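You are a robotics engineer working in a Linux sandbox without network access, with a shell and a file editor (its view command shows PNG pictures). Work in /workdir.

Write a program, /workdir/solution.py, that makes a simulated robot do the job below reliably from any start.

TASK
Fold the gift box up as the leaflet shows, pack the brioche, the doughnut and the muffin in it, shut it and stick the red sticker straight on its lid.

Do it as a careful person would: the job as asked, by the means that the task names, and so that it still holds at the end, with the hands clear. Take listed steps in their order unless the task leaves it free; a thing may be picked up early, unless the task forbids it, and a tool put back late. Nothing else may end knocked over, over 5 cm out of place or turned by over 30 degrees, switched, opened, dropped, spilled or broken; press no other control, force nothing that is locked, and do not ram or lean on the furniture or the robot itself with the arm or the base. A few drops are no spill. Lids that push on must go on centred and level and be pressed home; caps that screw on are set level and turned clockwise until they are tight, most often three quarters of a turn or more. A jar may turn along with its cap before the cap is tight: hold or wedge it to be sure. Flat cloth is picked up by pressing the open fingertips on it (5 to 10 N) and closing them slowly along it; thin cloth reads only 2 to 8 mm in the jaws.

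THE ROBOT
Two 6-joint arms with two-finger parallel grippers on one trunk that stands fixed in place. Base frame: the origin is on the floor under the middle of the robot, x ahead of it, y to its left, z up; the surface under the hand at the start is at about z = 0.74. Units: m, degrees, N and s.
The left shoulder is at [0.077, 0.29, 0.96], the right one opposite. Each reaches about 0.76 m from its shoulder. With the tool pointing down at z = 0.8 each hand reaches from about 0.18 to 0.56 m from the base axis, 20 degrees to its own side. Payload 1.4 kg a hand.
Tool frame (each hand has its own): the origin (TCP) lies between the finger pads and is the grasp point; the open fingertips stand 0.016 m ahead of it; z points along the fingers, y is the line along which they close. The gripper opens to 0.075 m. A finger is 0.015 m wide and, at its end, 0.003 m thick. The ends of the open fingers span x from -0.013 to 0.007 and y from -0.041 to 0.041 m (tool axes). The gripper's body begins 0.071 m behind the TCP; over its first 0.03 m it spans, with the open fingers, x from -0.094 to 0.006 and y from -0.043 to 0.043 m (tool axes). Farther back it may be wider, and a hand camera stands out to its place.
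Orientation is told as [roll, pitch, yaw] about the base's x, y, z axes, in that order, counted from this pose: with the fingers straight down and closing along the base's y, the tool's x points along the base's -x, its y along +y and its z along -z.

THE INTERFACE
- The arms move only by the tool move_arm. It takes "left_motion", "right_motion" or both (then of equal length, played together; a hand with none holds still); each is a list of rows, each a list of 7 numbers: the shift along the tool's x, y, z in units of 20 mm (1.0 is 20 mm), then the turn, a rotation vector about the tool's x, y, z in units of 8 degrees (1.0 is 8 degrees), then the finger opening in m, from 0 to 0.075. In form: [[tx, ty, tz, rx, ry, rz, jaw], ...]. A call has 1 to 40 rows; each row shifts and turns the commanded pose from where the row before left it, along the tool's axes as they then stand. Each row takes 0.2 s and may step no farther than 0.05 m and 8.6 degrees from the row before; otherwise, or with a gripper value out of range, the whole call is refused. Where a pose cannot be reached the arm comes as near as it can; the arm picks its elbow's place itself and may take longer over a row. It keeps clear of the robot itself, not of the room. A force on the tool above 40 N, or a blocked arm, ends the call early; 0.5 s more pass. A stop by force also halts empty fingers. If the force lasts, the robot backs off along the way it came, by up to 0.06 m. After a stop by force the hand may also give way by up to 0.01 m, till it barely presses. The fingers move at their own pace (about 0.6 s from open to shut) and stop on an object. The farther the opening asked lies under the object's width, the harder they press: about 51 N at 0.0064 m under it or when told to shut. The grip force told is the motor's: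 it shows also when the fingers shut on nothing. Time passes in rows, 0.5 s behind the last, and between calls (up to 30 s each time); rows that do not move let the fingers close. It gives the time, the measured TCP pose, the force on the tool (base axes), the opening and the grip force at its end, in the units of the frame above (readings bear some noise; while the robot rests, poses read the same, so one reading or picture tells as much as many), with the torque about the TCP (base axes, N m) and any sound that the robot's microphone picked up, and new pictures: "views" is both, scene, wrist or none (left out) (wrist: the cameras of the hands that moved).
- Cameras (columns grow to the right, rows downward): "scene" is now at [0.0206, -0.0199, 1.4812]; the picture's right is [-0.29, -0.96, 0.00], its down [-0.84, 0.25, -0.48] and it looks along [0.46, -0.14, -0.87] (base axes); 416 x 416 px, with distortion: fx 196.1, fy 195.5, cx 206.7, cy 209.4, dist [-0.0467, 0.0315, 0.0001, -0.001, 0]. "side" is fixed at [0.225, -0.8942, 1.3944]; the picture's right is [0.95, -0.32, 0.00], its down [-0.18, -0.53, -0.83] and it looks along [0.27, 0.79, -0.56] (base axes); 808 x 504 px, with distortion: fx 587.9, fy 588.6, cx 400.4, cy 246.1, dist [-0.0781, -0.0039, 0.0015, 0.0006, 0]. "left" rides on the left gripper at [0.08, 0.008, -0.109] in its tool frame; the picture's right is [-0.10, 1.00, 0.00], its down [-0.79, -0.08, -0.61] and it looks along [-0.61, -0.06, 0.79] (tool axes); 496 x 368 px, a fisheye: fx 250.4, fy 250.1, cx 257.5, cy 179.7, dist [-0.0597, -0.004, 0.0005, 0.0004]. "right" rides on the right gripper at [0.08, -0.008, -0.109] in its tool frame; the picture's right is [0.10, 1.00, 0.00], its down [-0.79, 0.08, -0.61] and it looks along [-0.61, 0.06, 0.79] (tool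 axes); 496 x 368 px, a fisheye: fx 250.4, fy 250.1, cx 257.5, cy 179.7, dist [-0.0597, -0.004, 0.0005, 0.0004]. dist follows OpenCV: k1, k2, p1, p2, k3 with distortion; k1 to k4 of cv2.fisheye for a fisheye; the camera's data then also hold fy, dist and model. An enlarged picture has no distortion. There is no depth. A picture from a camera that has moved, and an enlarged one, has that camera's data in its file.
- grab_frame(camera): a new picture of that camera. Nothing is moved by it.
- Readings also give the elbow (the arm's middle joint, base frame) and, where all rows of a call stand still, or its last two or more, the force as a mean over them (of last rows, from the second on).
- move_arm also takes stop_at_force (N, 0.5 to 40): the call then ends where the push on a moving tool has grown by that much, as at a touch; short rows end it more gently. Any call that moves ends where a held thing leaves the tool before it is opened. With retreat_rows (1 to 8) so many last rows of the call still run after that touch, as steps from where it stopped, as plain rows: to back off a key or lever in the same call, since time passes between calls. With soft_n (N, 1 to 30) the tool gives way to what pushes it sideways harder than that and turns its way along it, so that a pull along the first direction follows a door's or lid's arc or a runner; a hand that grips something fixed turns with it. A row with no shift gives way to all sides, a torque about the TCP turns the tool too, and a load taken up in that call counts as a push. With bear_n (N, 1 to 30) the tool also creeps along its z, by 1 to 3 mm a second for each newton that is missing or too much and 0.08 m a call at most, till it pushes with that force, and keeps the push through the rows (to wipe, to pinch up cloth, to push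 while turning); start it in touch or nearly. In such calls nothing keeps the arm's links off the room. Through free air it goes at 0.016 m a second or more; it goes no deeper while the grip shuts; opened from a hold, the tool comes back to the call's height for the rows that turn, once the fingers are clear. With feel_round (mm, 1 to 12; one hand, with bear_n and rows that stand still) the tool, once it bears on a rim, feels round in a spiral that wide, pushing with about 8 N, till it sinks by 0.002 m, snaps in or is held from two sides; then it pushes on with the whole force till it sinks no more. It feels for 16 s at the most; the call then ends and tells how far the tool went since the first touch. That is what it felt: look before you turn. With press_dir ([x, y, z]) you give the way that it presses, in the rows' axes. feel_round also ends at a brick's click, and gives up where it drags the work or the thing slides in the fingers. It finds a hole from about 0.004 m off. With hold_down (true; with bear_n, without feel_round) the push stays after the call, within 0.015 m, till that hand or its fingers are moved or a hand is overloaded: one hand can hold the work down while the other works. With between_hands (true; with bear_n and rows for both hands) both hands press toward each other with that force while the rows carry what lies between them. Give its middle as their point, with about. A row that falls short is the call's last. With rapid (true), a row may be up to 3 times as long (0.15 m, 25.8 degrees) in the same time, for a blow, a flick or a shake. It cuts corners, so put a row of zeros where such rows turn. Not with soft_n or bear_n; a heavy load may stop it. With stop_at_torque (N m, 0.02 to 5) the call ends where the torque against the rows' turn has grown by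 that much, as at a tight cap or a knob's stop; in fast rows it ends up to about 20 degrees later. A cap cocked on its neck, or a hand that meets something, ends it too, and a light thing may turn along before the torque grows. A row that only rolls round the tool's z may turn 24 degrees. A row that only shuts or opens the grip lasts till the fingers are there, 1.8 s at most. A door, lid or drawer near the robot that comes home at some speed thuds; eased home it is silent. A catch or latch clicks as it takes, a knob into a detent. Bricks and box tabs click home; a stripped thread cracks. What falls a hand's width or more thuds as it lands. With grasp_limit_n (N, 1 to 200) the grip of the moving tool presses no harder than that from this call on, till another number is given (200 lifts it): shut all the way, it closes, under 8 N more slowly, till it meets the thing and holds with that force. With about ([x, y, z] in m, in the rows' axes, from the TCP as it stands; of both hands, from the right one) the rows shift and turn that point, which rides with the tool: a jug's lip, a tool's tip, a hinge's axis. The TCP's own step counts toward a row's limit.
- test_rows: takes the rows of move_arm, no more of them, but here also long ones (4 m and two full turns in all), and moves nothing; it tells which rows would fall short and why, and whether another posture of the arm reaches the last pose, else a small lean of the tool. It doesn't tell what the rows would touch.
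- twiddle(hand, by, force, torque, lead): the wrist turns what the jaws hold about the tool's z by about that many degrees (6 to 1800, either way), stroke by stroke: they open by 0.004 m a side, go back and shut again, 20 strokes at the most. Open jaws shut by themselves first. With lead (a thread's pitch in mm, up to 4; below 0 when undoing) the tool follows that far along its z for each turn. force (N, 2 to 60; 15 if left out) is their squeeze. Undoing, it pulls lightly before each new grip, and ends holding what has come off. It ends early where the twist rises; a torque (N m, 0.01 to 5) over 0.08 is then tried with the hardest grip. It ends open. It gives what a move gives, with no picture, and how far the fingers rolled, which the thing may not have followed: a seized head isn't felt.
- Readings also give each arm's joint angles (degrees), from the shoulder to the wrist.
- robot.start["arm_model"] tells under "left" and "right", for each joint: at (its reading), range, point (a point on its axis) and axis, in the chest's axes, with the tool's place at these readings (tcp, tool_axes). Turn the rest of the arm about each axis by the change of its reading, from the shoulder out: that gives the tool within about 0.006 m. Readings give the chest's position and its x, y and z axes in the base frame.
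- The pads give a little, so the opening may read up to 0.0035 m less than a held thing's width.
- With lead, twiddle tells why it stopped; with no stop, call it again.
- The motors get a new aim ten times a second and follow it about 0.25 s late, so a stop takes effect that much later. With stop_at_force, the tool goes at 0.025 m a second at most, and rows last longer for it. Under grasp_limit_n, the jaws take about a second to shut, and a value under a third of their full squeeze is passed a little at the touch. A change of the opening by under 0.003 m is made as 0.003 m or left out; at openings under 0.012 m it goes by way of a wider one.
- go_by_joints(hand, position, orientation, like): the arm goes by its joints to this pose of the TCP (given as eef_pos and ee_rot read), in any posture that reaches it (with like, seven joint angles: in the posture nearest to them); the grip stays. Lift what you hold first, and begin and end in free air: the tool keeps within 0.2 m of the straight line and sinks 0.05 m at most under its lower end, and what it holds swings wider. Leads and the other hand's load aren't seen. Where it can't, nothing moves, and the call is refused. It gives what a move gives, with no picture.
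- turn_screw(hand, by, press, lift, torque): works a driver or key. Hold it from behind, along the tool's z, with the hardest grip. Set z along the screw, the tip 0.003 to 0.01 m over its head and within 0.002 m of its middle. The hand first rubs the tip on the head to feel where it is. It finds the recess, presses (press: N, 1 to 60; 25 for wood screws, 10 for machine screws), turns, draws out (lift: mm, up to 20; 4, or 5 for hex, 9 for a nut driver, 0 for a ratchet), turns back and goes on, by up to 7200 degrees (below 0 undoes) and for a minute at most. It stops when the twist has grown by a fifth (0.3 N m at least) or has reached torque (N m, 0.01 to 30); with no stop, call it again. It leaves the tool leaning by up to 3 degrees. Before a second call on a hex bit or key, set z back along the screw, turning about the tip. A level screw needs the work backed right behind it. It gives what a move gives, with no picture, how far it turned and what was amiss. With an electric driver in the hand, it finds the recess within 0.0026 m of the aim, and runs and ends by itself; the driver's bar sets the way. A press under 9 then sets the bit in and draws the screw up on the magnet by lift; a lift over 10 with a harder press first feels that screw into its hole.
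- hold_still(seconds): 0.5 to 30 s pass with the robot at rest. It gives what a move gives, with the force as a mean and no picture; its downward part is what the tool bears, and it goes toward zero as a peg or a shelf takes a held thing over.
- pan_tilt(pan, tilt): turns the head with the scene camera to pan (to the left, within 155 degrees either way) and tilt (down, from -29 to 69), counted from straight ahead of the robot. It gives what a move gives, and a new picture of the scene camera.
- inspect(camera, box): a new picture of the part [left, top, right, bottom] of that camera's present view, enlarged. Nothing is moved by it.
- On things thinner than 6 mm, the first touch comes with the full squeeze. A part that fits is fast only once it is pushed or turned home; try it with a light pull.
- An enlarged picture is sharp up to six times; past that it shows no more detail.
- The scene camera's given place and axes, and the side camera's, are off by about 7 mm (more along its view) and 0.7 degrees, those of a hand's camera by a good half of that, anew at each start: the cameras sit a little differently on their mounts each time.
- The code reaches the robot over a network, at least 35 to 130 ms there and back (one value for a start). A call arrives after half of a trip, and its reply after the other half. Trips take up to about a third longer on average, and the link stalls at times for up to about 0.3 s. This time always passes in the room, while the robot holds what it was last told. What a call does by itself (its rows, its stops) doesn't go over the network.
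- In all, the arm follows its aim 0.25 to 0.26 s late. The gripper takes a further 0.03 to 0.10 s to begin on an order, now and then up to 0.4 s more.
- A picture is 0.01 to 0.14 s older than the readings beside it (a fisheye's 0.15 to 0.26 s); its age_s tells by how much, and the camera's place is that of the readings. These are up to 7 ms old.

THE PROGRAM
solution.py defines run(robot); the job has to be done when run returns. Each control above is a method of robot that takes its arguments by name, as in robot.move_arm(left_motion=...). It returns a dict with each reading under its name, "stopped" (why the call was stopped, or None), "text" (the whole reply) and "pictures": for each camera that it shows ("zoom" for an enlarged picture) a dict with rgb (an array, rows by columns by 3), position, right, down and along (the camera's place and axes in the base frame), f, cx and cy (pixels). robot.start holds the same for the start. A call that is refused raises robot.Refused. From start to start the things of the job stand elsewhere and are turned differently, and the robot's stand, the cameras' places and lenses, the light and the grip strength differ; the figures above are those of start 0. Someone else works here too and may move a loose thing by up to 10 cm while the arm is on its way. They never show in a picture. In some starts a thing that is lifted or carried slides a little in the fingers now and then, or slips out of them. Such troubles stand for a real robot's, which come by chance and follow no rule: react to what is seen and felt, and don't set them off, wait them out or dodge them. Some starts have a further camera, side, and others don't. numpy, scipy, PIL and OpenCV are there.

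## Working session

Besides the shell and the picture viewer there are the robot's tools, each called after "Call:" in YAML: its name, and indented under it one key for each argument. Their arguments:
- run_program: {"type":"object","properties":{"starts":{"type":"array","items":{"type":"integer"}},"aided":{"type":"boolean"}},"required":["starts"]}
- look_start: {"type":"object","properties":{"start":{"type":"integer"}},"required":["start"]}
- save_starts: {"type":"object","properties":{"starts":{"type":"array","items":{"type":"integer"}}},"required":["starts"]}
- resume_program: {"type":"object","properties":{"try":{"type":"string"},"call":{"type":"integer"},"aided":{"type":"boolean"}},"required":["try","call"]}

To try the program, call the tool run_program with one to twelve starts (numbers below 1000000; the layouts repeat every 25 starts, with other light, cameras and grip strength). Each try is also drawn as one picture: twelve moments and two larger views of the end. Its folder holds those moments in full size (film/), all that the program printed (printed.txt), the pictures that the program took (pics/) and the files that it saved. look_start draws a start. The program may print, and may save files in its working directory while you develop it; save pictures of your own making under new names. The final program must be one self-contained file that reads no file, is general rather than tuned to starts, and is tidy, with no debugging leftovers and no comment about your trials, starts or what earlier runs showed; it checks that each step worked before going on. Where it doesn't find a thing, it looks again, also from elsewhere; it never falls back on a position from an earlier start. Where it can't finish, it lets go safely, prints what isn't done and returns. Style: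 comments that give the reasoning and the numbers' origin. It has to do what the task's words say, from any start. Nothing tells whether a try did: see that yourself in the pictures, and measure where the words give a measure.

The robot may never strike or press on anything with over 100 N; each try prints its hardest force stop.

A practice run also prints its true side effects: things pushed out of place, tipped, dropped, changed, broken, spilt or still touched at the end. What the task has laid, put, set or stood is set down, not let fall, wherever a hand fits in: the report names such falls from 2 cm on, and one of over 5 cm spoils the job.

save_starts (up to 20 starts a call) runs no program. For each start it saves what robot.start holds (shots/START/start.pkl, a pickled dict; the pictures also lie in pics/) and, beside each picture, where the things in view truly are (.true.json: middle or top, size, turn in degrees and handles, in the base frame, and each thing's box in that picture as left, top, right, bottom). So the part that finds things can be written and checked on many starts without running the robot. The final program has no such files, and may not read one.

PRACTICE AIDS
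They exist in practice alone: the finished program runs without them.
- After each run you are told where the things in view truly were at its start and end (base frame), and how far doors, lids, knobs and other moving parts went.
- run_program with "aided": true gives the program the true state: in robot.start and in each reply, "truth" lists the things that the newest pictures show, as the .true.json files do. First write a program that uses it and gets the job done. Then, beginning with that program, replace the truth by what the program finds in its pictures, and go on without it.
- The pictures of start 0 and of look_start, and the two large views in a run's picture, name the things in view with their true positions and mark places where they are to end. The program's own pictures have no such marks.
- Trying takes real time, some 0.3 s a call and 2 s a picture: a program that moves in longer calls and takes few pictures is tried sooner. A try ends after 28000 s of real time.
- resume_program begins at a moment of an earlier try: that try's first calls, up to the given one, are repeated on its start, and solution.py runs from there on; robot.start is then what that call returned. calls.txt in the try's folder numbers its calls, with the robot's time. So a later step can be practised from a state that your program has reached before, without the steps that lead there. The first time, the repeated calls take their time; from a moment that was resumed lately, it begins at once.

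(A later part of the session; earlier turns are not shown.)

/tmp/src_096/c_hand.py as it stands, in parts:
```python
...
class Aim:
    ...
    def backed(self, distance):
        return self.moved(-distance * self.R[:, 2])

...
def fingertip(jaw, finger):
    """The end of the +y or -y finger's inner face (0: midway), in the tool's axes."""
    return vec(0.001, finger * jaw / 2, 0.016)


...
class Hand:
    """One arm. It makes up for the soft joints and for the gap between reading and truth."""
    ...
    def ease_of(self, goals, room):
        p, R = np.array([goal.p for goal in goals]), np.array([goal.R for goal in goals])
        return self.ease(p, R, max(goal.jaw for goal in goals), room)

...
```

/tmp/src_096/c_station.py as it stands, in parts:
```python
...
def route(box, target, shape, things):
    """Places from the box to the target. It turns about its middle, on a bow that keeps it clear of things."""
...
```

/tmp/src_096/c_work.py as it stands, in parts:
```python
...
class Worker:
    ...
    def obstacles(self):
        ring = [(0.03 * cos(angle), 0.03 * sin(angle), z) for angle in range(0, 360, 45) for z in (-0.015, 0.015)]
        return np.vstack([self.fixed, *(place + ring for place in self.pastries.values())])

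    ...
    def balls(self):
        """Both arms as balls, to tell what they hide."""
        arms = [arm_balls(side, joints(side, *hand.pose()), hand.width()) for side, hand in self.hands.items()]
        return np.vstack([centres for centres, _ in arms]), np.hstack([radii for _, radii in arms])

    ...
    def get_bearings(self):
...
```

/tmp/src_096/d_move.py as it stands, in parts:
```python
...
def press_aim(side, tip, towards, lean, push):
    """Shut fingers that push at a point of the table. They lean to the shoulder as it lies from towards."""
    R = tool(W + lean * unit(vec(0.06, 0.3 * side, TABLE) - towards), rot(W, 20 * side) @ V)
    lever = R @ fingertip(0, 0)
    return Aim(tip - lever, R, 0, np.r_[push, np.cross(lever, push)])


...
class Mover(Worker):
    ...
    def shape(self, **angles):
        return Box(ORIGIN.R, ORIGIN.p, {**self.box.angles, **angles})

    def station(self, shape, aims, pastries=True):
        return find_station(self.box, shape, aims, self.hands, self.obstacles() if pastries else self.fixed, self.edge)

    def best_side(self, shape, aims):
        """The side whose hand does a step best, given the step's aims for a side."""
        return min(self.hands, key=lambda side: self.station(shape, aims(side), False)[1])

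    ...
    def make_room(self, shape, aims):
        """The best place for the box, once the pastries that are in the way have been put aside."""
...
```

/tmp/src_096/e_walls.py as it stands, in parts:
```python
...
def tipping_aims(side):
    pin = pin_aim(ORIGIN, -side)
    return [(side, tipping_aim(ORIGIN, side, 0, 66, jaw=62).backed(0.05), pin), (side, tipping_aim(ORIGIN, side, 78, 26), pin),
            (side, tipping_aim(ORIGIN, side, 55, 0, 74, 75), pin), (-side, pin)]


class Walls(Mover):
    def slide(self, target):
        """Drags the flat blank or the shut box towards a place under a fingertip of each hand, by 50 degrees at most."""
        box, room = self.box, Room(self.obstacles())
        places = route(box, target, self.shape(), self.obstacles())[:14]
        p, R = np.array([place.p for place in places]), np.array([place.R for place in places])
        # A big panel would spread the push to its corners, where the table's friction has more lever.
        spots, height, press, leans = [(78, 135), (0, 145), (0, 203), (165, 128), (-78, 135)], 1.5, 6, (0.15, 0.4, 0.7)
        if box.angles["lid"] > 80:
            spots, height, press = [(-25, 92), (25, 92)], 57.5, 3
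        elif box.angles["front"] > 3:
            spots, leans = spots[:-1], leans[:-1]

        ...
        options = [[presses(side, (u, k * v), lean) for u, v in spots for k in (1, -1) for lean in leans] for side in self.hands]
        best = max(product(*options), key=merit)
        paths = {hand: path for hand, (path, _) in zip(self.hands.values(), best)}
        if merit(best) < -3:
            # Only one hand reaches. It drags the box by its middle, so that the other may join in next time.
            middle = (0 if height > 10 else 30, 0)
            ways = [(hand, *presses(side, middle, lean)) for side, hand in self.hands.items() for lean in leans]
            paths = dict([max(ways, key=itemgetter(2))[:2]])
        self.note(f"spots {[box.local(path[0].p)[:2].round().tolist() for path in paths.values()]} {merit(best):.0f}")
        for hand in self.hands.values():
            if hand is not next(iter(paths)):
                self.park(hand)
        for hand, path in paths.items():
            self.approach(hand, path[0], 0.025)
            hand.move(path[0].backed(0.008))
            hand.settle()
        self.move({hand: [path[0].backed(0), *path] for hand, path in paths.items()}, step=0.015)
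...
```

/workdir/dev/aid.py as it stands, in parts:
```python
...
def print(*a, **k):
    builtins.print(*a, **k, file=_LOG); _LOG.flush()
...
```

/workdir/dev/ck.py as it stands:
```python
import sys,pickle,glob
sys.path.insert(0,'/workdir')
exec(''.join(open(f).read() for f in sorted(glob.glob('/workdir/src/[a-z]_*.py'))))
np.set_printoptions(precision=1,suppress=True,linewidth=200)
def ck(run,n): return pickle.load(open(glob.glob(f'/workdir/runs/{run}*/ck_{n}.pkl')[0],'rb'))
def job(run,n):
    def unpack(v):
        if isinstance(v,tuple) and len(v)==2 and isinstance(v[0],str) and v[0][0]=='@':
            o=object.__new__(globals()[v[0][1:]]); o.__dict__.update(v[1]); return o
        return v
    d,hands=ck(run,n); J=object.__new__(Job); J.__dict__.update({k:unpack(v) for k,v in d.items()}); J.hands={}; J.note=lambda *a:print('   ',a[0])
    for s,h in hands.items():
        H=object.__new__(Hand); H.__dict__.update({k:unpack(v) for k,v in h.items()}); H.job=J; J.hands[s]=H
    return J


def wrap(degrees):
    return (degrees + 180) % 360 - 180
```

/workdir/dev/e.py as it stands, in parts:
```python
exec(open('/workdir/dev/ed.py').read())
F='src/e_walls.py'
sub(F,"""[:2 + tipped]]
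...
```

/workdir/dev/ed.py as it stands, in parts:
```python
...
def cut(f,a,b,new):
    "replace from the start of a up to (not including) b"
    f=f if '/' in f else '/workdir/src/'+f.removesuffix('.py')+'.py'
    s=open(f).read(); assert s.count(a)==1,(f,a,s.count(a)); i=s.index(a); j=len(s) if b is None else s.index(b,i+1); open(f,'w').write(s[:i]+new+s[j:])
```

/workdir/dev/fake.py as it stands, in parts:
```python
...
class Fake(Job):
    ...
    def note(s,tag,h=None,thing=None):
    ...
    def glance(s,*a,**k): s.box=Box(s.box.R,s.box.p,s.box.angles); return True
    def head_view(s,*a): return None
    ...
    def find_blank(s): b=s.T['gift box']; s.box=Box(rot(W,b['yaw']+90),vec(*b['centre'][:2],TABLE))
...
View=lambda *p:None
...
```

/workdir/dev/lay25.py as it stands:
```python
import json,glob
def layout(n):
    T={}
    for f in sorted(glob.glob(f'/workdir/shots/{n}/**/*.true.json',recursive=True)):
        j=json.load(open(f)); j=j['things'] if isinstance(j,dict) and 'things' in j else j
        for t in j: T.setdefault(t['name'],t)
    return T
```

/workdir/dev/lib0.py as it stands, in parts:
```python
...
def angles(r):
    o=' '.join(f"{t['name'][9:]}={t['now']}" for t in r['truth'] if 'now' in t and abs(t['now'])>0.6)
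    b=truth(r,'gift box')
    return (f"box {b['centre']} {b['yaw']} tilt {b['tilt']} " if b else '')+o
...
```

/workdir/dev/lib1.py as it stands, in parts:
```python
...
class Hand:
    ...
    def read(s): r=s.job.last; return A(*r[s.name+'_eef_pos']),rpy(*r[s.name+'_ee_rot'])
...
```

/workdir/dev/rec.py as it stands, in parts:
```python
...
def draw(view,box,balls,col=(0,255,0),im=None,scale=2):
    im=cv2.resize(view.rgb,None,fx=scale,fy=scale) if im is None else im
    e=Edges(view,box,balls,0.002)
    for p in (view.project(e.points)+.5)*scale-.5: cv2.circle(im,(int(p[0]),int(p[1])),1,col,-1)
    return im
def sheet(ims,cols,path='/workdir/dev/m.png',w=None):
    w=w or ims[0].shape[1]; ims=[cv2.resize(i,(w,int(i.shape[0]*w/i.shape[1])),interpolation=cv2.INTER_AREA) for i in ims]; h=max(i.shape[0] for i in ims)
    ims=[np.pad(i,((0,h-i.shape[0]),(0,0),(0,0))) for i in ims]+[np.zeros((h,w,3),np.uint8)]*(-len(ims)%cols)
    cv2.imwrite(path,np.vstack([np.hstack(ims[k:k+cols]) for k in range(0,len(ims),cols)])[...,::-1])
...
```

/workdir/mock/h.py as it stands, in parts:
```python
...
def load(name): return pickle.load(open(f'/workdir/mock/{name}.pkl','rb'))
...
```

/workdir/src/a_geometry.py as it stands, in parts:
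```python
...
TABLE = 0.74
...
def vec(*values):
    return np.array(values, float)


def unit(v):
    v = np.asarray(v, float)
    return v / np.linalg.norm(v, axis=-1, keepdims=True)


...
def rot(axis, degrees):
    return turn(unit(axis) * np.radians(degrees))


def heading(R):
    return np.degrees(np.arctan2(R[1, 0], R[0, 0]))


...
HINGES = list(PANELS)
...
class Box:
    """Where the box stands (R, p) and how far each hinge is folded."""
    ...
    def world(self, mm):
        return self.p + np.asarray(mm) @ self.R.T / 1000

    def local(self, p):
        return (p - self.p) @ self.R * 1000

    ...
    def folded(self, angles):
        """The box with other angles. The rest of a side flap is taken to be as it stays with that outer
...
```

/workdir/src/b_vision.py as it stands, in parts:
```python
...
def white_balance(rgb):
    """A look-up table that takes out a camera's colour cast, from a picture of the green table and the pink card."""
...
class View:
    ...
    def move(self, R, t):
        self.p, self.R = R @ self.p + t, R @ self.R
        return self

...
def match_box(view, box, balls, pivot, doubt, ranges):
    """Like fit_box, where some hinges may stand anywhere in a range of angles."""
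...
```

View /workdir/dev/m.png

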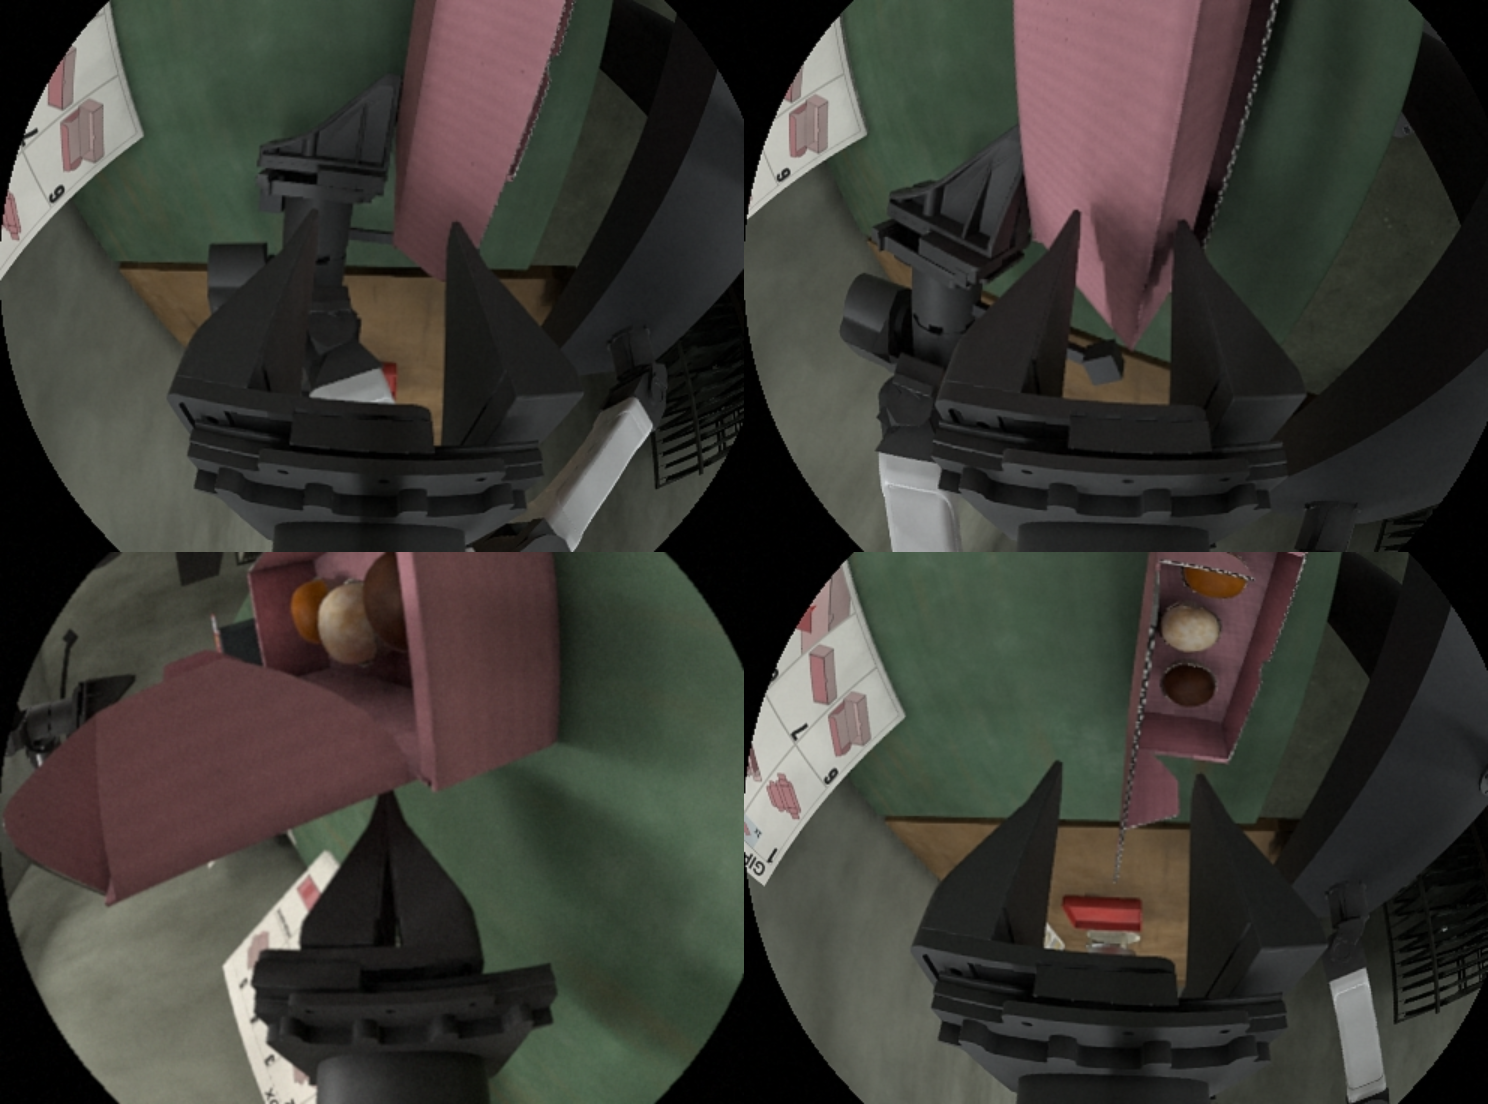

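```bash
cd /workdir; cat dev/aid.py
```

```text
# ================================================================ development aids
import builtins, pickle, traceback, time
np.set_printoptions(precision=1, suppress=True, linewidth=200)
_LOG = open('log.txt', 'w')
def print(*a, **k):
    builtins.print(*a, **k, file=_LOG); _LOG.flush()
TRUE = {'front': 'front wall', 'back': 'back wall', 'lid': 'lid', 'tuck': 'tuck flap'}
for _s in ('left', 'right'):
    for _k, _n in dict(front_ear='front ear', back_ear='back ear', inner='inner wall', outer='outer wall', top='wall top', wing='lid wing').items():
        TRUE[f'{_k}_{_s}'] = f'{_s} {_n}'
def short(k): return k.replace('_left','L').replace('_right','R').replace('front_ear','fe').replace('back_ear','be')
def brief(angles, least=2.5):
    return ' '.join(f"{short(k)}={v:.0f}" for k, v in angles.items() if abs(v) > least)
def ints(a): return '[' + ' '.join('%d' % x for x in np.round(a)) + ']'
class Stop(Exception): pass
class Aided(Job):
    first, last, tries, offset = 0, 9, 4, np.zeros(3)
    def __init__(self, robot):
        self.true, self.things, self.count, self.t0 = {}, {}, 0, time.time()
        super().__init__(robot); self.absorb(robot.start)
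        if 'side' in robot.start.get('pictures', {}): self.side_camera = robot.start['pictures']['side']
    def absorb(self, reply):
        for t in reply.get('truth', []): self.things[t['name']] = t
        self.true = {k: self.things['gift box ' + n]['now'] for k, n in TRUE.items() if 'gift box ' + n in self.things}
    def call(self, name, **k):
        r = super().call(name, **k); self.absorb(r); self.count += 1
        if r.get('stopped') or 'out of reach' in r['text'] or any(w in r['text'].lower() for w in ('sound', 'click', 'heard', 'thud', 'leant')):
            print(f'#{self.count}   !!', [l[:170] for l in r['text'].split('\n') if not l.startswith(('left_', 'right_', 'chest', 'head', 'clock', 'left joints', 'right joints', 'stops so far', 'truth'))][:3])
        return r
    def true_box(self):
        t = self.things['gift box']
        R, b = rot(W, t['yaw'] + 90), t['tilt'] if t['tilt'] > 8 else 0
        return Box(R, vec(*t['centre'][:2], TABLE) - R[:, 0] * .052 * (1 - cos(b)), {**self.true, 'base': -b, 'back': self.true.get('back', 0) - b})
    def note(self, tag, h=None, thing=None):
        t = self.things.get('gift box'); s = ''
        if h: s = f'err{ints(self.box.R.T @ (h.pose()[0] - h.goal.p) * 1000)} w={h.width() * 1000:.1f} F{ints(self.box.R.T @ h.force())}'
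        if t and h: s += f" box{ints(self.box.local(vec(*t['centre']) + self.offset))} {wrap(t['yaw'] + 90 - heading(self.box.R)):.0f} t{t['tilt']:.0f}"
        if thing == 'pastry' and t: thing = min(PASTRIES, key=lambda n: np.linalg.norm(vec(*self.things[n]['centre']) - h.pose()[0]))
        if thing in self.things:
            o = self.things[thing]; s += f" | {thing[:6]} inhand{ints((vec(*o['centre']) + self.offset - h.pose()[0]) * 1000)} onbox{ints(self.true_box().local(vec(*o['centre'])))} t{o.get('tilt')}"
            if 'yaw' in o: s += f" yaw{wrap(o['yaw'] - t['yaw']):.0f}"
        print(f"#{self.count} {self.state['clock']:.0f}s", tag, s, brief(self.true) if h and not thing else '')
        if h: self.check()
    def keep(self, kind, view, **k):
        data = {n: v for n, v in view.data.items() if n != 'rgb'}; data['png'] = cv2.imencode('.png', view.rgb)[1].tobytes()
        with open('recs.pkl', 'ab') as f: pickle.dump(dict(kind=kind, count=self.count, data=data, p=view.p, R=view.R, balls=self.balls(), box=(self.box.R, self.box.p, dict(self.box.angles)), true=dict(self.true), tbox=self.things.get('gift box'), **k), f)
    def truly(self, k): return self.true_box().angles[k] if 'gift box' in self.things else 0
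    def wrong(self, box, ranges): return ' '.join(f'{short(k)}={box.angles[k]:.0f}({self.truly(k):.0f})' for k in ranges)
    def note_look(self, hand, view, box, twist, after, share, ranges):
        self.keep(hand.name, view, tcp=hand.pose()[0], ranges=ranges)
        if share < .55 or np.abs(twist[:3]).max() > .009 or any(abs(box.angles[k] - self.truly(k)) > 5 for k in ranges):
            print(f'#{self.count}   look {hand.name} share {share:.2f} d', ints(-twist[:3] * 1000), ints(-np.degrees(twist[3:])), 'sd', np.sqrt(np.diag(after)[:3]) * 1000, self.wrong(box, ranges))
    def note_survey(self, view, box, after, share, ranges):
        self.keep('scene', view, ranges=ranges); s = ''; bad = True
        if 'gift box' in self.things:
            T = self.true_box(); place = view.p + (box.p - view.p) * (TABLE - view.p[2]) / (box.p[2] - view.p[2]); d = place - T.p
            s = f'off{ints(d[:2] * 1000)} {wrap(heading(box.R) - heading(T.R)):.1f}'
            bad = np.abs(d - self.offset).max() > .004 or any(abs(box.angles[k] - self.truly(k)) > 5 for k in ranges)
            if share > .65 and np.abs(d).max() < .03: self.offset = d
        if bad or share < .7: print(f'#{self.count}   survey share {share:.2f} sd', np.sqrt(np.diag(after))[[0, 1, 5]] * 1000, 'moved', ints((box.p - self.box.p) * 1000), s, self.wrong(box, ranges))
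    def note_pastry(self, view, name, place, score):
        self.keep(name, view, place=place); d = (place - self.offset - self.things[name]['centre'])[:2] * 1000 if name in self.things else np.zeros(2)
        if score < .7 or np.abs(d).max() > 14: print(f'#{self.count}   {name} score {score:.2f} off{ints(d)}')
    def note_map(self, sights):
        for view, balls in sights: self.keep('map', view, fixed=self.fixed, mballs=balls, edge=self.edge, sticker=(self.sticker.R, self.sticker.p))
        b = self.things.get('brioche'); s = self.things.get('red sticker')
        if b and s: print(f"   edge {self.edge:.3f}({b['centre'][0] - .095:.2f}) left {self.left_edge:.3f}({b['centre'][1] + .105:.2f}) sticker off{ints((self.sticker.p - s['centre']) * 1000)} {wrap(heading(self.sticker.R) - s['yaw'] - 90):.0f}")
    def note_step(self, done, what, attempt):
        self.done = done; self.check(); print(f'== #{self.count} {self.state["clock"]:.0f}s real {time.time() - self.t0:.0f}s STEP {done} {what} try {attempt}')
        if done > self.last or attempt >= self.tries: raise Stop()
    def note_trouble(self):
        print('   at', ' < '.join(f'{f.name}:{f.lineno}' for f in traceback.extract_tb(__import__('sys').exc_info()[2])[:0:-1]), brief(self.true)); self.check()
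        if self.box is not None and self.wide is not None: self.keep('trouble', self.head_view(self.box.world((30, 0, 30)), .28)); self.side()
    def side(self, half=0.25):
        if hasattr(self, 'side_camera'):
            v = View(self.side_camera, np.arange(256, dtype=np.uint8)); P = self.box.world((20, 0, 50)); c, r = v.project(P); d = half * v.focal[0] / np.linalg.norm(P - v.p)
            self.call('inspect', camera='side', box=[int(max(0, c - d)), int(max(0, r - .62 * d)), int(min(807, c + d)), int(min(503, r + .62 * d))])
    def check(self):
        d = {k: v for k, v in self.__dict__.items() if k not in ('robot', 'hands', 't0')}
        d['state'] = {k: v for k, v in self.state.items() if k != 'pictures'}
        def pack(v):
            if isinstance(v, View): return ('@View', dict(v.__dict__, data={**v.data, 'rgb': None}, rgb=[0] * len(v.rgb)))
            return ('@' + type(v).__name__, v.__dict__) if isinstance(v, (Aim, Box)) else v
        d = {k: pack(v) for k, v in d.items()}
        if 'side_camera' in d: d['side_camera'] = {**d['side_camera'], 'rgb': None}
        hands = {s: {k: pack(v) for k, v in h.__dict__.items() if k != 'job'} for s, h in self.hands.items()}
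        pickle.dump((d, hands), open(f'ck_{self.count}.pkl', 'wb'))
    def restore(self, run, count):
        def unpack(v):
            if isinstance(v, tuple) and len(v) == 2 and isinstance(v[0], str) and v[0][0] == '@':
                o = object.__new__(globals()[v[0][1:]]); o.__dict__.update(v[1]); return o
            return v
        d, hands = pickle.load(open(f'/workdir/runs/{run}/ck_{count}.pkl', 'rb'))
        self.__dict__.update({k: unpack(v) for k, v in d.items() if k not in ('first', 'last', 'tries')})
        for s, h in hands.items(): self.hands[s].__dict__.update({k: unpack(v) for k, v in h.items()})
    def go_on(self):
        for name in ('get_bearings', 'raise_front', 'raise_back', 'build_sides', 'pack_pastries', 'bend_wings', 'shut')[:self.done]: setattr(type(self), name, lambda self: None)
        self.work()
def run(robot):
    j = Aided(robot)
    try: experiment(j, j.hands[1], j.hands[-1])
    except Stop: pass
    except Exception: print('CRASH', ' < '.join(f'{f.name}:{f.lineno}' for f in traceback.extract_tb(__import__('sys').exc_info()[2])[:0:-1]), traceback.format_exc().strip().split('\n')[-1])
    print(f'== END #{j.count} {j.state["clock"]:.0f}s real {time.time() - j.t0:.0f}s', brief(j.true))


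def wrap(degrees):
    return (degrees + 180) % 360 - 180
```

```bash
cd /workdir; export OMP_NUM_THREADS=1 OPENBLAS_NUM_THREADS=1
cat > dev/r1.py <<'E'
exec(open('/workdir/dev/rec.py').read())
import json
def pic(run,n):
    f=glob.glob(f'/workdir/runs/{run}/pics/{n}*.png')[0]; d=json.load(open(f[:-4]+'.json')); d['rgb']=cv2.imread(f)[...,::-1].copy(); return d
def mk(run):
    J=object.__new__(Job); J.note=lambda *a:print('     ',a[0]); J.hands={1:0}
    J.note_survey=lambda view,box,after,share,ranges:print('      share %.2f'%share,{k:round(box.angles[k]) for k in ranges})
    L=white_balance(pic(run,'000_scene')['rgb']); J.head_mount=(np.eye(3),np.zeros(3)); J.queue=[]
    def hv(*a):
        n=J.queue.pop(0) if len(J.queue)>1 else J.queue[0]
        return View(pic(run,n),L).move(*J.head_mount)
    J.head_view=hv; J.balls=lambda:(np.array([[0,0,-5.]]),np.array([.01])); J.queue=['004','005']; J.find_blank(); J.park=lambda h:0; return J
UP={**{k:89.5 for k in HINGES},'base':0,'lid':2,'tuck':0,'wing_left':95,'wing_right':95,'back':90.5}
if __name__=='__main__':
  for run,ns in (('097_start329',('665','667','641')),('097_start321',('596','606'))):
    J=mk(run); J.queue=[ns[0] if '329' in run else ns[1]]
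    v=J.head_view(); c=v.p+(v.R@vec((v.rgb.shape[1]/2-v.centre[0])/v.focal[0],(v.rgb.shape[0]/2-v.centre[1])/v.focal[0],1))*1; c=v.p+(c-v.p)*(TABLE+.08-v.p[2])/(c[2]-v.p[2])
    J.box=Box(np.eye(3),vec(c[0]-.01,c[1],TABLE),UP); print(J.glance(0.1,True,lid=(-6,15)),J.box.p*1000,heading(J.box.R)); B=J.box
    for n in ns:
        for rg in (dict(lid=(0,93),tuck=(0,100)),dict(lid=(-6,15),tuck=(0,80))):
            J.box=Box(B.R,B.p,dict(B.angles)); J.queue=[n]; print(n,rg); J.glance(**rg)
E
python3 dev/r1.py > /tmp/r1.txt 2>&1 &
cat > dev/r2.py <<'E'
import sys; sys.argv=sys.argv[:1]
exec(open('/workdir/dev/fake.py').read())
J=Fake(3); J.verbose=True; J.costs=[]; J.moves=J.slides=J.dabbed=0; J.done=2
J.world['doughnut']=vec(.407,.485,.764); J.world['muffin']=vec(.495,.478,.764)
J.get_bearings()
J.box=Box(rot(W,78),vec(.353,-.075,TABLE),{'front':67})
side=J.best_side(J.shape(),tipping_aims); print(side,[J.station(J.shape(),tipping_aims(s),False)[1] for s in (1,-1)])
for _ in range(2):
    t=J.make_room(J.shape(),tipping_aims(side)); J.slide(t)
E
python3 dev/r2.py; wait; cat /tmp/r1.txt
```

```text
-1 [np.float64(14.882930228715152), np.float64(9.047376921727178)]
    station [306. 100.] 22 cost 19.4 free 9.0
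    taken brioche -75 0
    spots [[32.0, 1.0]] -6
    station [306. 100.] 22 cost 4.5 free 4.5
    spots [[164.0, 129.0], [-2.0, -204.0]] 18
      share 0.84 {'lid': 0}
True [474.4  -4.1 740. ] -0.11762000972542432
665 {'lid': (0, 93), 'tuck': (0, 100)}
      share 0.85 {'lid': -1, 'tuck': 3}
665 {'lid': (-6, 15), 'tuck': (0, 80)}
      share 0.85 {'lid': -1, 'tuck': 3}
667 {'lid': (0, 93), 'tuck': (0, 100)}
      share 0.84 {'lid': -1, 'tuck': 3}
667 {'lid': (-6, 15), 'tuck': (0, 80)}
      share 0.84 {'lid': -1, 'tuck': 3}
641 {'lid': (0, 93), 'tuck': (0, 100)}
      share 0.59 {'lid': 77, 'tuck': 6}
641 {'lid': (-6, 15), 'tuck': (0, 80)}
      share 0.65 {'lid': -2, 'tuck': 2}
      share 0.91 {'lid': -1}
True [365.7 -82.1 740. ] -15.158576285416789
596 {'lid': (0, 93), 'tuck': (0, 100)}
      share 0.72 {'lid': -2, 'tuck': 2}
596 {'lid': (-6, 15), 'tuck': (0, 80)}
      share 0.72 {'lid': -2, 'tuck': 2}
606 {'lid': (0, 93), 'tuck': (0, 100)}
      share 0.90 {'lid': -2, 'tuck': 3}
606 {'lid': (-6, 15), 'tuck': (0, 80)}
      share 0.90 {'lid': -2, 'tuck': 3}
```

```bash
cd /workdir; python3 - <<'E'
import re
for r in range(319,331):
    L=[l.split() for l in open(f'runs/097_start{r}/calls.txt') if l[0].isdigit()]
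    t=[float(l[1]) for l in L]; k=[l[3][:4] for l in L]
    idx=[i for i in range(1,len(L)) if k[i]=='hold' and 6.3<t[i]-t[i-1]<6.9 and t[i]>700]
    for i in idx:
        print(r,L[i][0],' '.join(f'{k[j][0]}{t[j]-t[j-1]:.1f}' for j in range(i-19,i+5)))
E
head -3 runs/097_start329/calls.txt
cat > dev/r3.py <<'E'
exec(open('/workdir/dev/r1.py').read().split("if __name__")[0])
run='097_start329'; J=mk(run); J.queue=['705']
J.box=Box(np.eye(3),vec(.36,-.08,TABLE),{**UP,'tuck':45}); J.glance(0.1,True,tuck=(20,80)); B=J.box; print(B.p*1000,heading(B.R))
L=white_balance(pic(run,'000_right')['rgb']); ims=[]
for n,a,rg in (('713',dict(),dict(lid=(-9,9),tuck=(30,80))),('728',dict(lid=53,tuck=108),dict(lid=(47,59),tuck=(96,114))),('728',dict(lid=53,tuck=120),dict(lid=(40,66),tuck=(96,140)))):
    v=View(pic(run,n),L); D=np.diag(np.r_[[.008]*3,[.04]*3]**2)
    box,tw,after,share=match_box(v,B.folded(a),J.balls(),v.p+.12*v.R[:,2],D,rg)
    print(n,(tw[:3]*1000).round(),np.degrees(tw[3:]).round(1),round(share,2),{k:round(box.angles[k]) for k in rg}, np.degrees(np.sqrt(np.diag(after))[3:6]),np.sqrt(np.diag(after))[:3]*1000)
    ims.append(draw(v,box,J.balls(),scale=1))
sheet(ims,3)
E
python3 dev/r3.py
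```

```text
319 663 m0.8 m0.8 m3.1 m0.8 m0.8 m0.8 m0.9 m1.0 m1.0 m1.1 m0.8 h1.1 g0.1 m1.0 m0.9 m0.8 m1.0 m1.9 m1.4 h6.6 m2.0 m3.4 m1.2 m4.2
320 709 m0.8 m0.8 m3.0 m0.7 m0.8 m0.8 m0.7 m1.0 m1.5 m1.4 m0.8 h1.1 g0.0 m0.9 m0.8 m1.0 m0.9 m1.6 m1.4 h6.5 m2.0 m3.4 m1.2 m4.0
321 605 m0.7 m0.8 m2.9 m0.8 m0.7 m0.8 m0.7 m1.0 m0.9 m1.0 m0.7 h1.1 g0.0 m1.1 m0.8 m0.9 m1.0 m1.6 m1.5 h6.6 m1.9 m3.6 m0.8 m0.9
322 807 m1.3 m0.9 m3.0 m0.8 m0.9 m0.8 m0.8 m1.0 m1.1 m0.8 m0.8 h1.3 g0.1 m1.2 m0.8 m1.0 m1.1 m2.1 m1.6 h6.6 m2.0 m4.5 m1.3 m5.0
323 466 m1.2 i0.0 m1.4 m0.8 m0.8 m0.8 m5.8 m0.8 m1.2 i0.0 m2.0 m5.0 m1.2 m2.6 m0.9 m0.8 m0.8 m2.4 m0.8 h6.5 m2.2 m1.6 m1.4 m1.2
323 902 g0.1 m1.2 m3.0 m0.8 m0.8 m0.7 m0.8 m1.0 m1.0 m1.0 m0.9 h1.1 g0.1 m1.0 m1.0 m1.0 m1.0 m1.6 m1.4 h6.6 m2.0 m2.9 m1.2 m4.7
324 839 m0.8 m0.8 m3.1 m0.8 m0.8 m0.9 m0.8 m1.1 m1.0 m1.4 m0.8 h1.2 g0.1 m1.2 m0.8 m1.1 m0.8 m1.9 m1.6 h6.6 m2.1 m4.4 m1.3 m5.0
325 657 m1.3 m0.8 m3.1 m0.7 m0.8 m0.8 m0.8 m0.9 m1.0 m1.0 m0.8 h1.1 g0.1 m1.2 m1.0 m1.5 m1.0 m1.6 m1.5 h6.6 m2.0 m4.6 m1.2 m4.7
326 631 m1.4 m0.7 m3.1 m0.8 m0.8 m0.8 m0.8 m1.0 m1.5 m1.0 m0.8 h1.1 g0.1 m1.1 m1.0 m1.0 m1.0 m1.6 m1.7 h6.6 m2.0 m3.9 m1.2 m4.0
327 677 m0.8 m0.8 m3.0 m0.8 m0.9 m0.7 m0.8 m1.0 m0.9 m1.5 m0.8 h1.1 g0.0 m1.2 m1.0 m1.0 m1.0 m1.7 m1.6 h6.6 m2.0 m3.9 m1.1 m4.7
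329 680 m0.8 m0.8 m3.1 m0.8 m0.8 m0.8 m0.9 m1.0 m1.0 m1.5 m0.9 h1.1 g0.1 m1.0 m1.0 m1.5 m1.7 m1.4 m2.2 h6.6 m2.0 m4.3 m1.3 m4.1
330 834 m0.8 m0.9 m2.8 m0.8 m0.8 m0.8 m0.8 m1.1 m1.0 m0.8 m0.8 h1.1 g0.1 m1.0 m0.8 m1.0 m1.7 m2.2 m1.6 h6.6 m2.0 m4.2 m1.3 m4.3
1 1.6 s pan_tilt
2 3.9 s move_arm
3 5.5 s move_arm
      share 0.89 {'tuck': 46}
[324.2 -19.3 740. ] -6.2155761400501826
713 [ 1. 10. 14.] [ 3.  -3.4  3.8] 0.75 {'lid': -2, 'tuck': 54} [1.  1.3 0.5] [4.8 3.8 1.2]
728 [-0. 12. 18.] [ 2.8 -3.8  4.9] 0.75 {'lid': 59, 'tuck': 112} [0.7 1.  0.3] [1.9 3.2 1.6]
728 [-0. 12. 18.] [ 2.8 -3.9  4.9] 0.75 {'lid': 59, 'tuck': 112} [0.7 1.  0.3] [1.9 3.2 1.6]
```

View /workdir/dev/m.png

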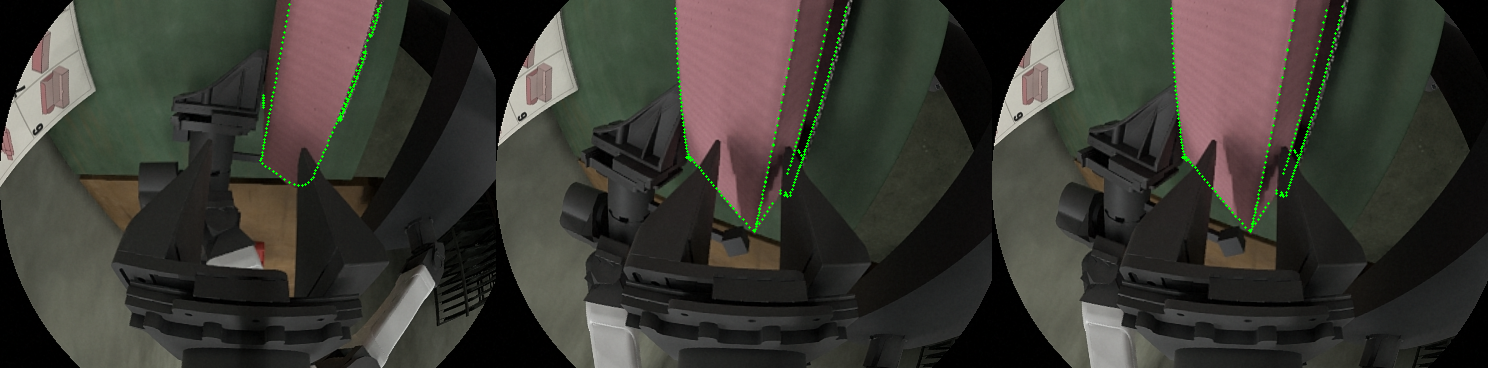

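```bash
cd /workdir; export OMP_NUM_THREADS=1 OPENBLAS_NUM_THREADS=1
cat > dev/r3.py <<'E'
exec(open('/workdir/dev/r1.py').read().split("if __name__")[0])
ims=[]
for r,z,a,b in ((329,705,713,728),(319,687,696,711),(320,734,744,759),(321,624,635,649),(322,838,846,860),(323,935,944,956),(324,868,878,893),(325,682,691,704),(326,653,663,677),(327,700,711,726),(330,863,871,885)):
    run=f'097_start{r}'; J=mk(run); J.queue=[str(z)]; J.note_survey=lambda *a:0
    v=J.head_view(); c=v.p+(v.R@vec((v.rgb.shape[1]/2-v.centre[0])/v.focal[0],(v.rgb.shape[0]/2-v.centre[1])/v.focal[0],1))*1; c=v.p+(c-v.p)*(TABLE+.08-v.p[2])/(c[2]-v.p[2])
    J.box=Box(np.eye(3),vec(c[0]-.01,c[1],TABLE),{**UP,'tuck':45}); ok=J.glance(0.1,True,tuck=(20,80)); B=J.box; s=f'{r} {ok} {(B.p[:2]*1000).round()} {heading(B.R):.0f} tuck {B.angles["tuck"]:.0f}'
    cam=glob.glob(f'/workdir/runs/{run}/pics/{b}*.png')[0].split('_')[-1][:-4]
    L=white_balance(pic(run,'000_'+cam)['rgb'])
    for n,an,rg in ((a,dict(),dict(lid=(-9,9),tuck=(30,80))),(b,dict(lid=53,tuck=108),dict(lid=(47,62),tuck=(96,120)))):
        v=View(pic(run,str(n)),L); D=np.diag(np.r_[[.008]*3,[.04]*3]**2)
        box,tw,after,share=match_box(v,B.folded(an),J.balls(),v.p+.12*v.R[:,2],D,rg)
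        s+=f' | {(B.R.T@tw[:3]*1000).round()} {share:.2f} {[round(box.angles[k]) for k in rg]}'
    R=v.R@np.linalg.inv(np.stack([unit(vec(-.1 if cam=="left" else .1,1,0)),unit(vec(-.79,-.08 if cam=="left" else .08,-.61)),unit(vec(-.61,-.06 if cam=="left" else .06,.79))],1)); side=1 if cam=='left' else -1
    tip=v.p+R@(fingertip(.036,-side)-vec(.08,.008*side,-.109)); s+=f' {cam} tip {box.local(tip).round()}'
    print(s,flush=True); ims.append(draw(v,box,J.balls(),scale=1))
sheet(ims,4,w=380)
E
python3 dev/r3.py > /tmp/r3.txt 2>&1 &
cat > /tmp/e4.py <<'E'
exec(open('/workdir/dev/ed.py').read())
cut('e_walls.py','        places = route(box, target, self.shape(), self.obstacles())[:14]','        self.note(f"spots','''        way = route(box, target, self.shape(), self.obstacles())
        # A big panel would spread the push to its corners, where the table's friction has more lever.
        spots, height, press, leans = [(78, 135), (0, 145), (0, 203), (165, 128), (-78, 135)], 1.5, 6, (0.15, 0.4, 0.7)
        if box.angles["lid"] > 80:
            spots, height, press = [(-25, 92), (25, 92)], 57.5, 3
        elif box.angles["front"] > 3:
            spots, leans = spots[:-1], leans[:-1]

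        def presses(side, spot, lean):
            tips = np.array([place.world((*spot, height)) for place in places])
            # The soft arm has to be told of the table's friction, or it would stay 20 mm behind.
            pushes = [-press * W] + [press * (0.66 * unit(b - a + 1e-9) - W) for a, b in zip(tips, tips[1:])]
            path = [press_aim(side, tip, tips.mean(0), lean, push) for tip, push in zip(tips, pushes)]
            return path, min(15, self.hands[side].ease_of(path, room).min()) - 8 * lean

        def merit(pair):
            (left, left_ease), (right, right_ease) = pair
            # The hands are widest some 120 mm behind the TCP.
            apart = min(a.backed(0.12).p[1] - b.backed(0.12).p[1] for a, b in zip(left, right))
            return min(left_ease, right_ease, (apart - 0.21) * 300) + 10 * np.linalg.norm(left[0].p - right[0].p)

        # Where the hands do not reach all the way, they go part of it, and may use the tuck flap, too.
        for count in (14, 9, 5):
            places, tried = way[:count], spots + [(235, 75)] * (count < 14 and height < 10)
            options = [[presses(side, (u, k * v), lean) for u, v in tried for k in (1, -1) for lean in leans] for side in self.hands]
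            best = max(product(*options), key=merit)
            if merit(best) >= -3:
                break
        paths = {hand: path for hand, (path, _) in zip(self.hands.values(), best)}
        if merit(best) < -3:
            # Only one hand reaches, and one cannot turn the box. It drags it by its middle to where both hands get at it.
            middle = vec(0 if height > 10 else 30, 0, 0)
            shift = vec(max(self.edge + 0.23, 0.38), 0, TABLE) - box.world(middle)
            places = [Box(box.R, box.p + shift * part, box.angles) for part in np.linspace(0, 1, 10)]
            ways = [(hand, *presses(side, middle[:2], lean)) for side, hand in self.hands.items() for lean in leans]
            paths = dict([max(ways, key=itemgetter(2))[:2]])
''')
E
cp src/e_walls.py /tmp/e_walls_096.py; python3 /tmp/e4.py
cat > dev/r2.py <<'E'
import sys; sys.argv=sys.argv[:1]
exec(open('/workdir/dev/fake.py').read())
J=Fake(3); J.verbose=True; J.costs=[]; J.moves=J.slides=J.dabbed=0; J.done=2
J.world['doughnut']=vec(.407,.485,.764); J.world['muffin']=vec(.495,.478,.764)
J.get_bearings(); J.approach=lambda *a,**k:0; J.move=lambda *a,**k:0; Hand.settle=lambda *a:0; J.park=lambda *a:0
for th,x,y in ((78,.353,-.075),(90,.353,-.075),(-80,.39,-.06)):
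  J.box=Box(rot(W,th),vec(x,y,TABLE),{'front':67})
  for _ in range(2):
    t,c=J.station(J.shape(),tipping_aims(-1)); t0=time.time(); J.slide(t); print(t.p*1000,heading(t.R),round(c),'->',J.box.p*1000,round(heading(J.box.R)),round(time.time()-t0,1))
E
python3 dev/r2.py; wait; cat /tmp/r3.txt
```

```text
    spots [[236.0, 77.0], [-1.0, -202.0]] 17
[306.  20. 740.] 15.000000000000002 19 -> [324.1 -33.4 740. ] 46 0.7
    spots [[165.0, 130.0], [-2.0, -203.0]] 18
[306.  20. 740.] 15.000000000000002 17 -> [306.  20. 740.] 15 0.3
    spots [[168.0, -124.0], [-2.0, -198.0]] 0
[306.  20. 740.] 15.000000000000002 20 -> [314.4 -17.3 740. ] 39 0.2
    spots [[165.0, 130.0], [-2.0, -203.0]] 18
[306.  20. 740.] 15.000000000000002 17 -> [306.  20. 740.] 15 0.1
    spots [[-4.0, 141.0], [166.0, -130.0]] -2
[306.  20. 740.] 15.000000000000002 21 -> [309.6  12.  740. ] -29 0.2
    spots [[76.0, 136.0], [78.0, -137.0]] 17
[306.  20. 740.] 15.000000000000002 17 -> [306.  20. 740.] 15 0.5
329 True [324. -19.] -6 tuck 45 | [-0. 10. 14.] 0.86 [-2, 54] | [-1. 12. 18.] 0.75 [59, 112] right tip [-42.  45.  85.]
319 True [304.  61.] 13 tuck 44 | [3. 7. 4.] 0.87 [0, 47] | [13. 11. -5.] 0.68 [55, 102] left tip [-38. -38.  94.]
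320 True [318. -41.] -7 tuck 41 | [7. 2. 8.] 0.87 [-1, 45] | [15. -3.  6.] 0.74 [54, 97] right tip [-43.  44.  90.]
321 True [371. -80.] -15 tuck 20 | [14.  8.  1.] 0.75 [-3, 52] | [25.  8. -1.] 0.60 [48, 109] right tip [-43.  41. 105.]
322 True [386. -95.] -7 tuck 44 | [2. 1. 3.] 0.91 [0, 47] | [ 5. -5. 10.] 0.52 [53, 114] right tip [-36.  46.  84.]
323 True [314.  80.] 15 tuck 45 | [ 2. -5.  3.] 0.85 [0, 43] | [10. -6. -2.] 0.75 [55, 103] left tip [-36. -44.  96.]
324 True [415. -99.] -6 tuck 47 | [-2.  2. 16.] 0.82 [2, 51] | [-5.  2. 14.] 0.79 [57, 97] right tip [-41.  35.  88.]
325 True [395. -59.] -7 tuck 46 | [-2.  1.  5.] 0.71 [2, 48] | [-6.  1.  4.] 0.73 [53, 114] right tip [-38.  39.  97.]
326 True [315.  21.] 6 tuck 46 | [ -4. -10.   9.] 0.72 [0, 47] | [ -4. -12.  11.] 0.75 [53, 107] left tip [-39. -36.  91.]
327 True [330.  20.] 9 tuck 46 | [-6. -8.  7.] 0.84 [-1, 48] | [-7. -6.  3.] 0.56 [53, 108] left tip [-32. -42.  93.]
330 True [328.  21.] 8 tuck 41 | [ 5. -7.  4.] 0.91 [0, 41] | [14. -9.  5.] 0.75 [58, 104] left tip [-44. -36.  92.]
```

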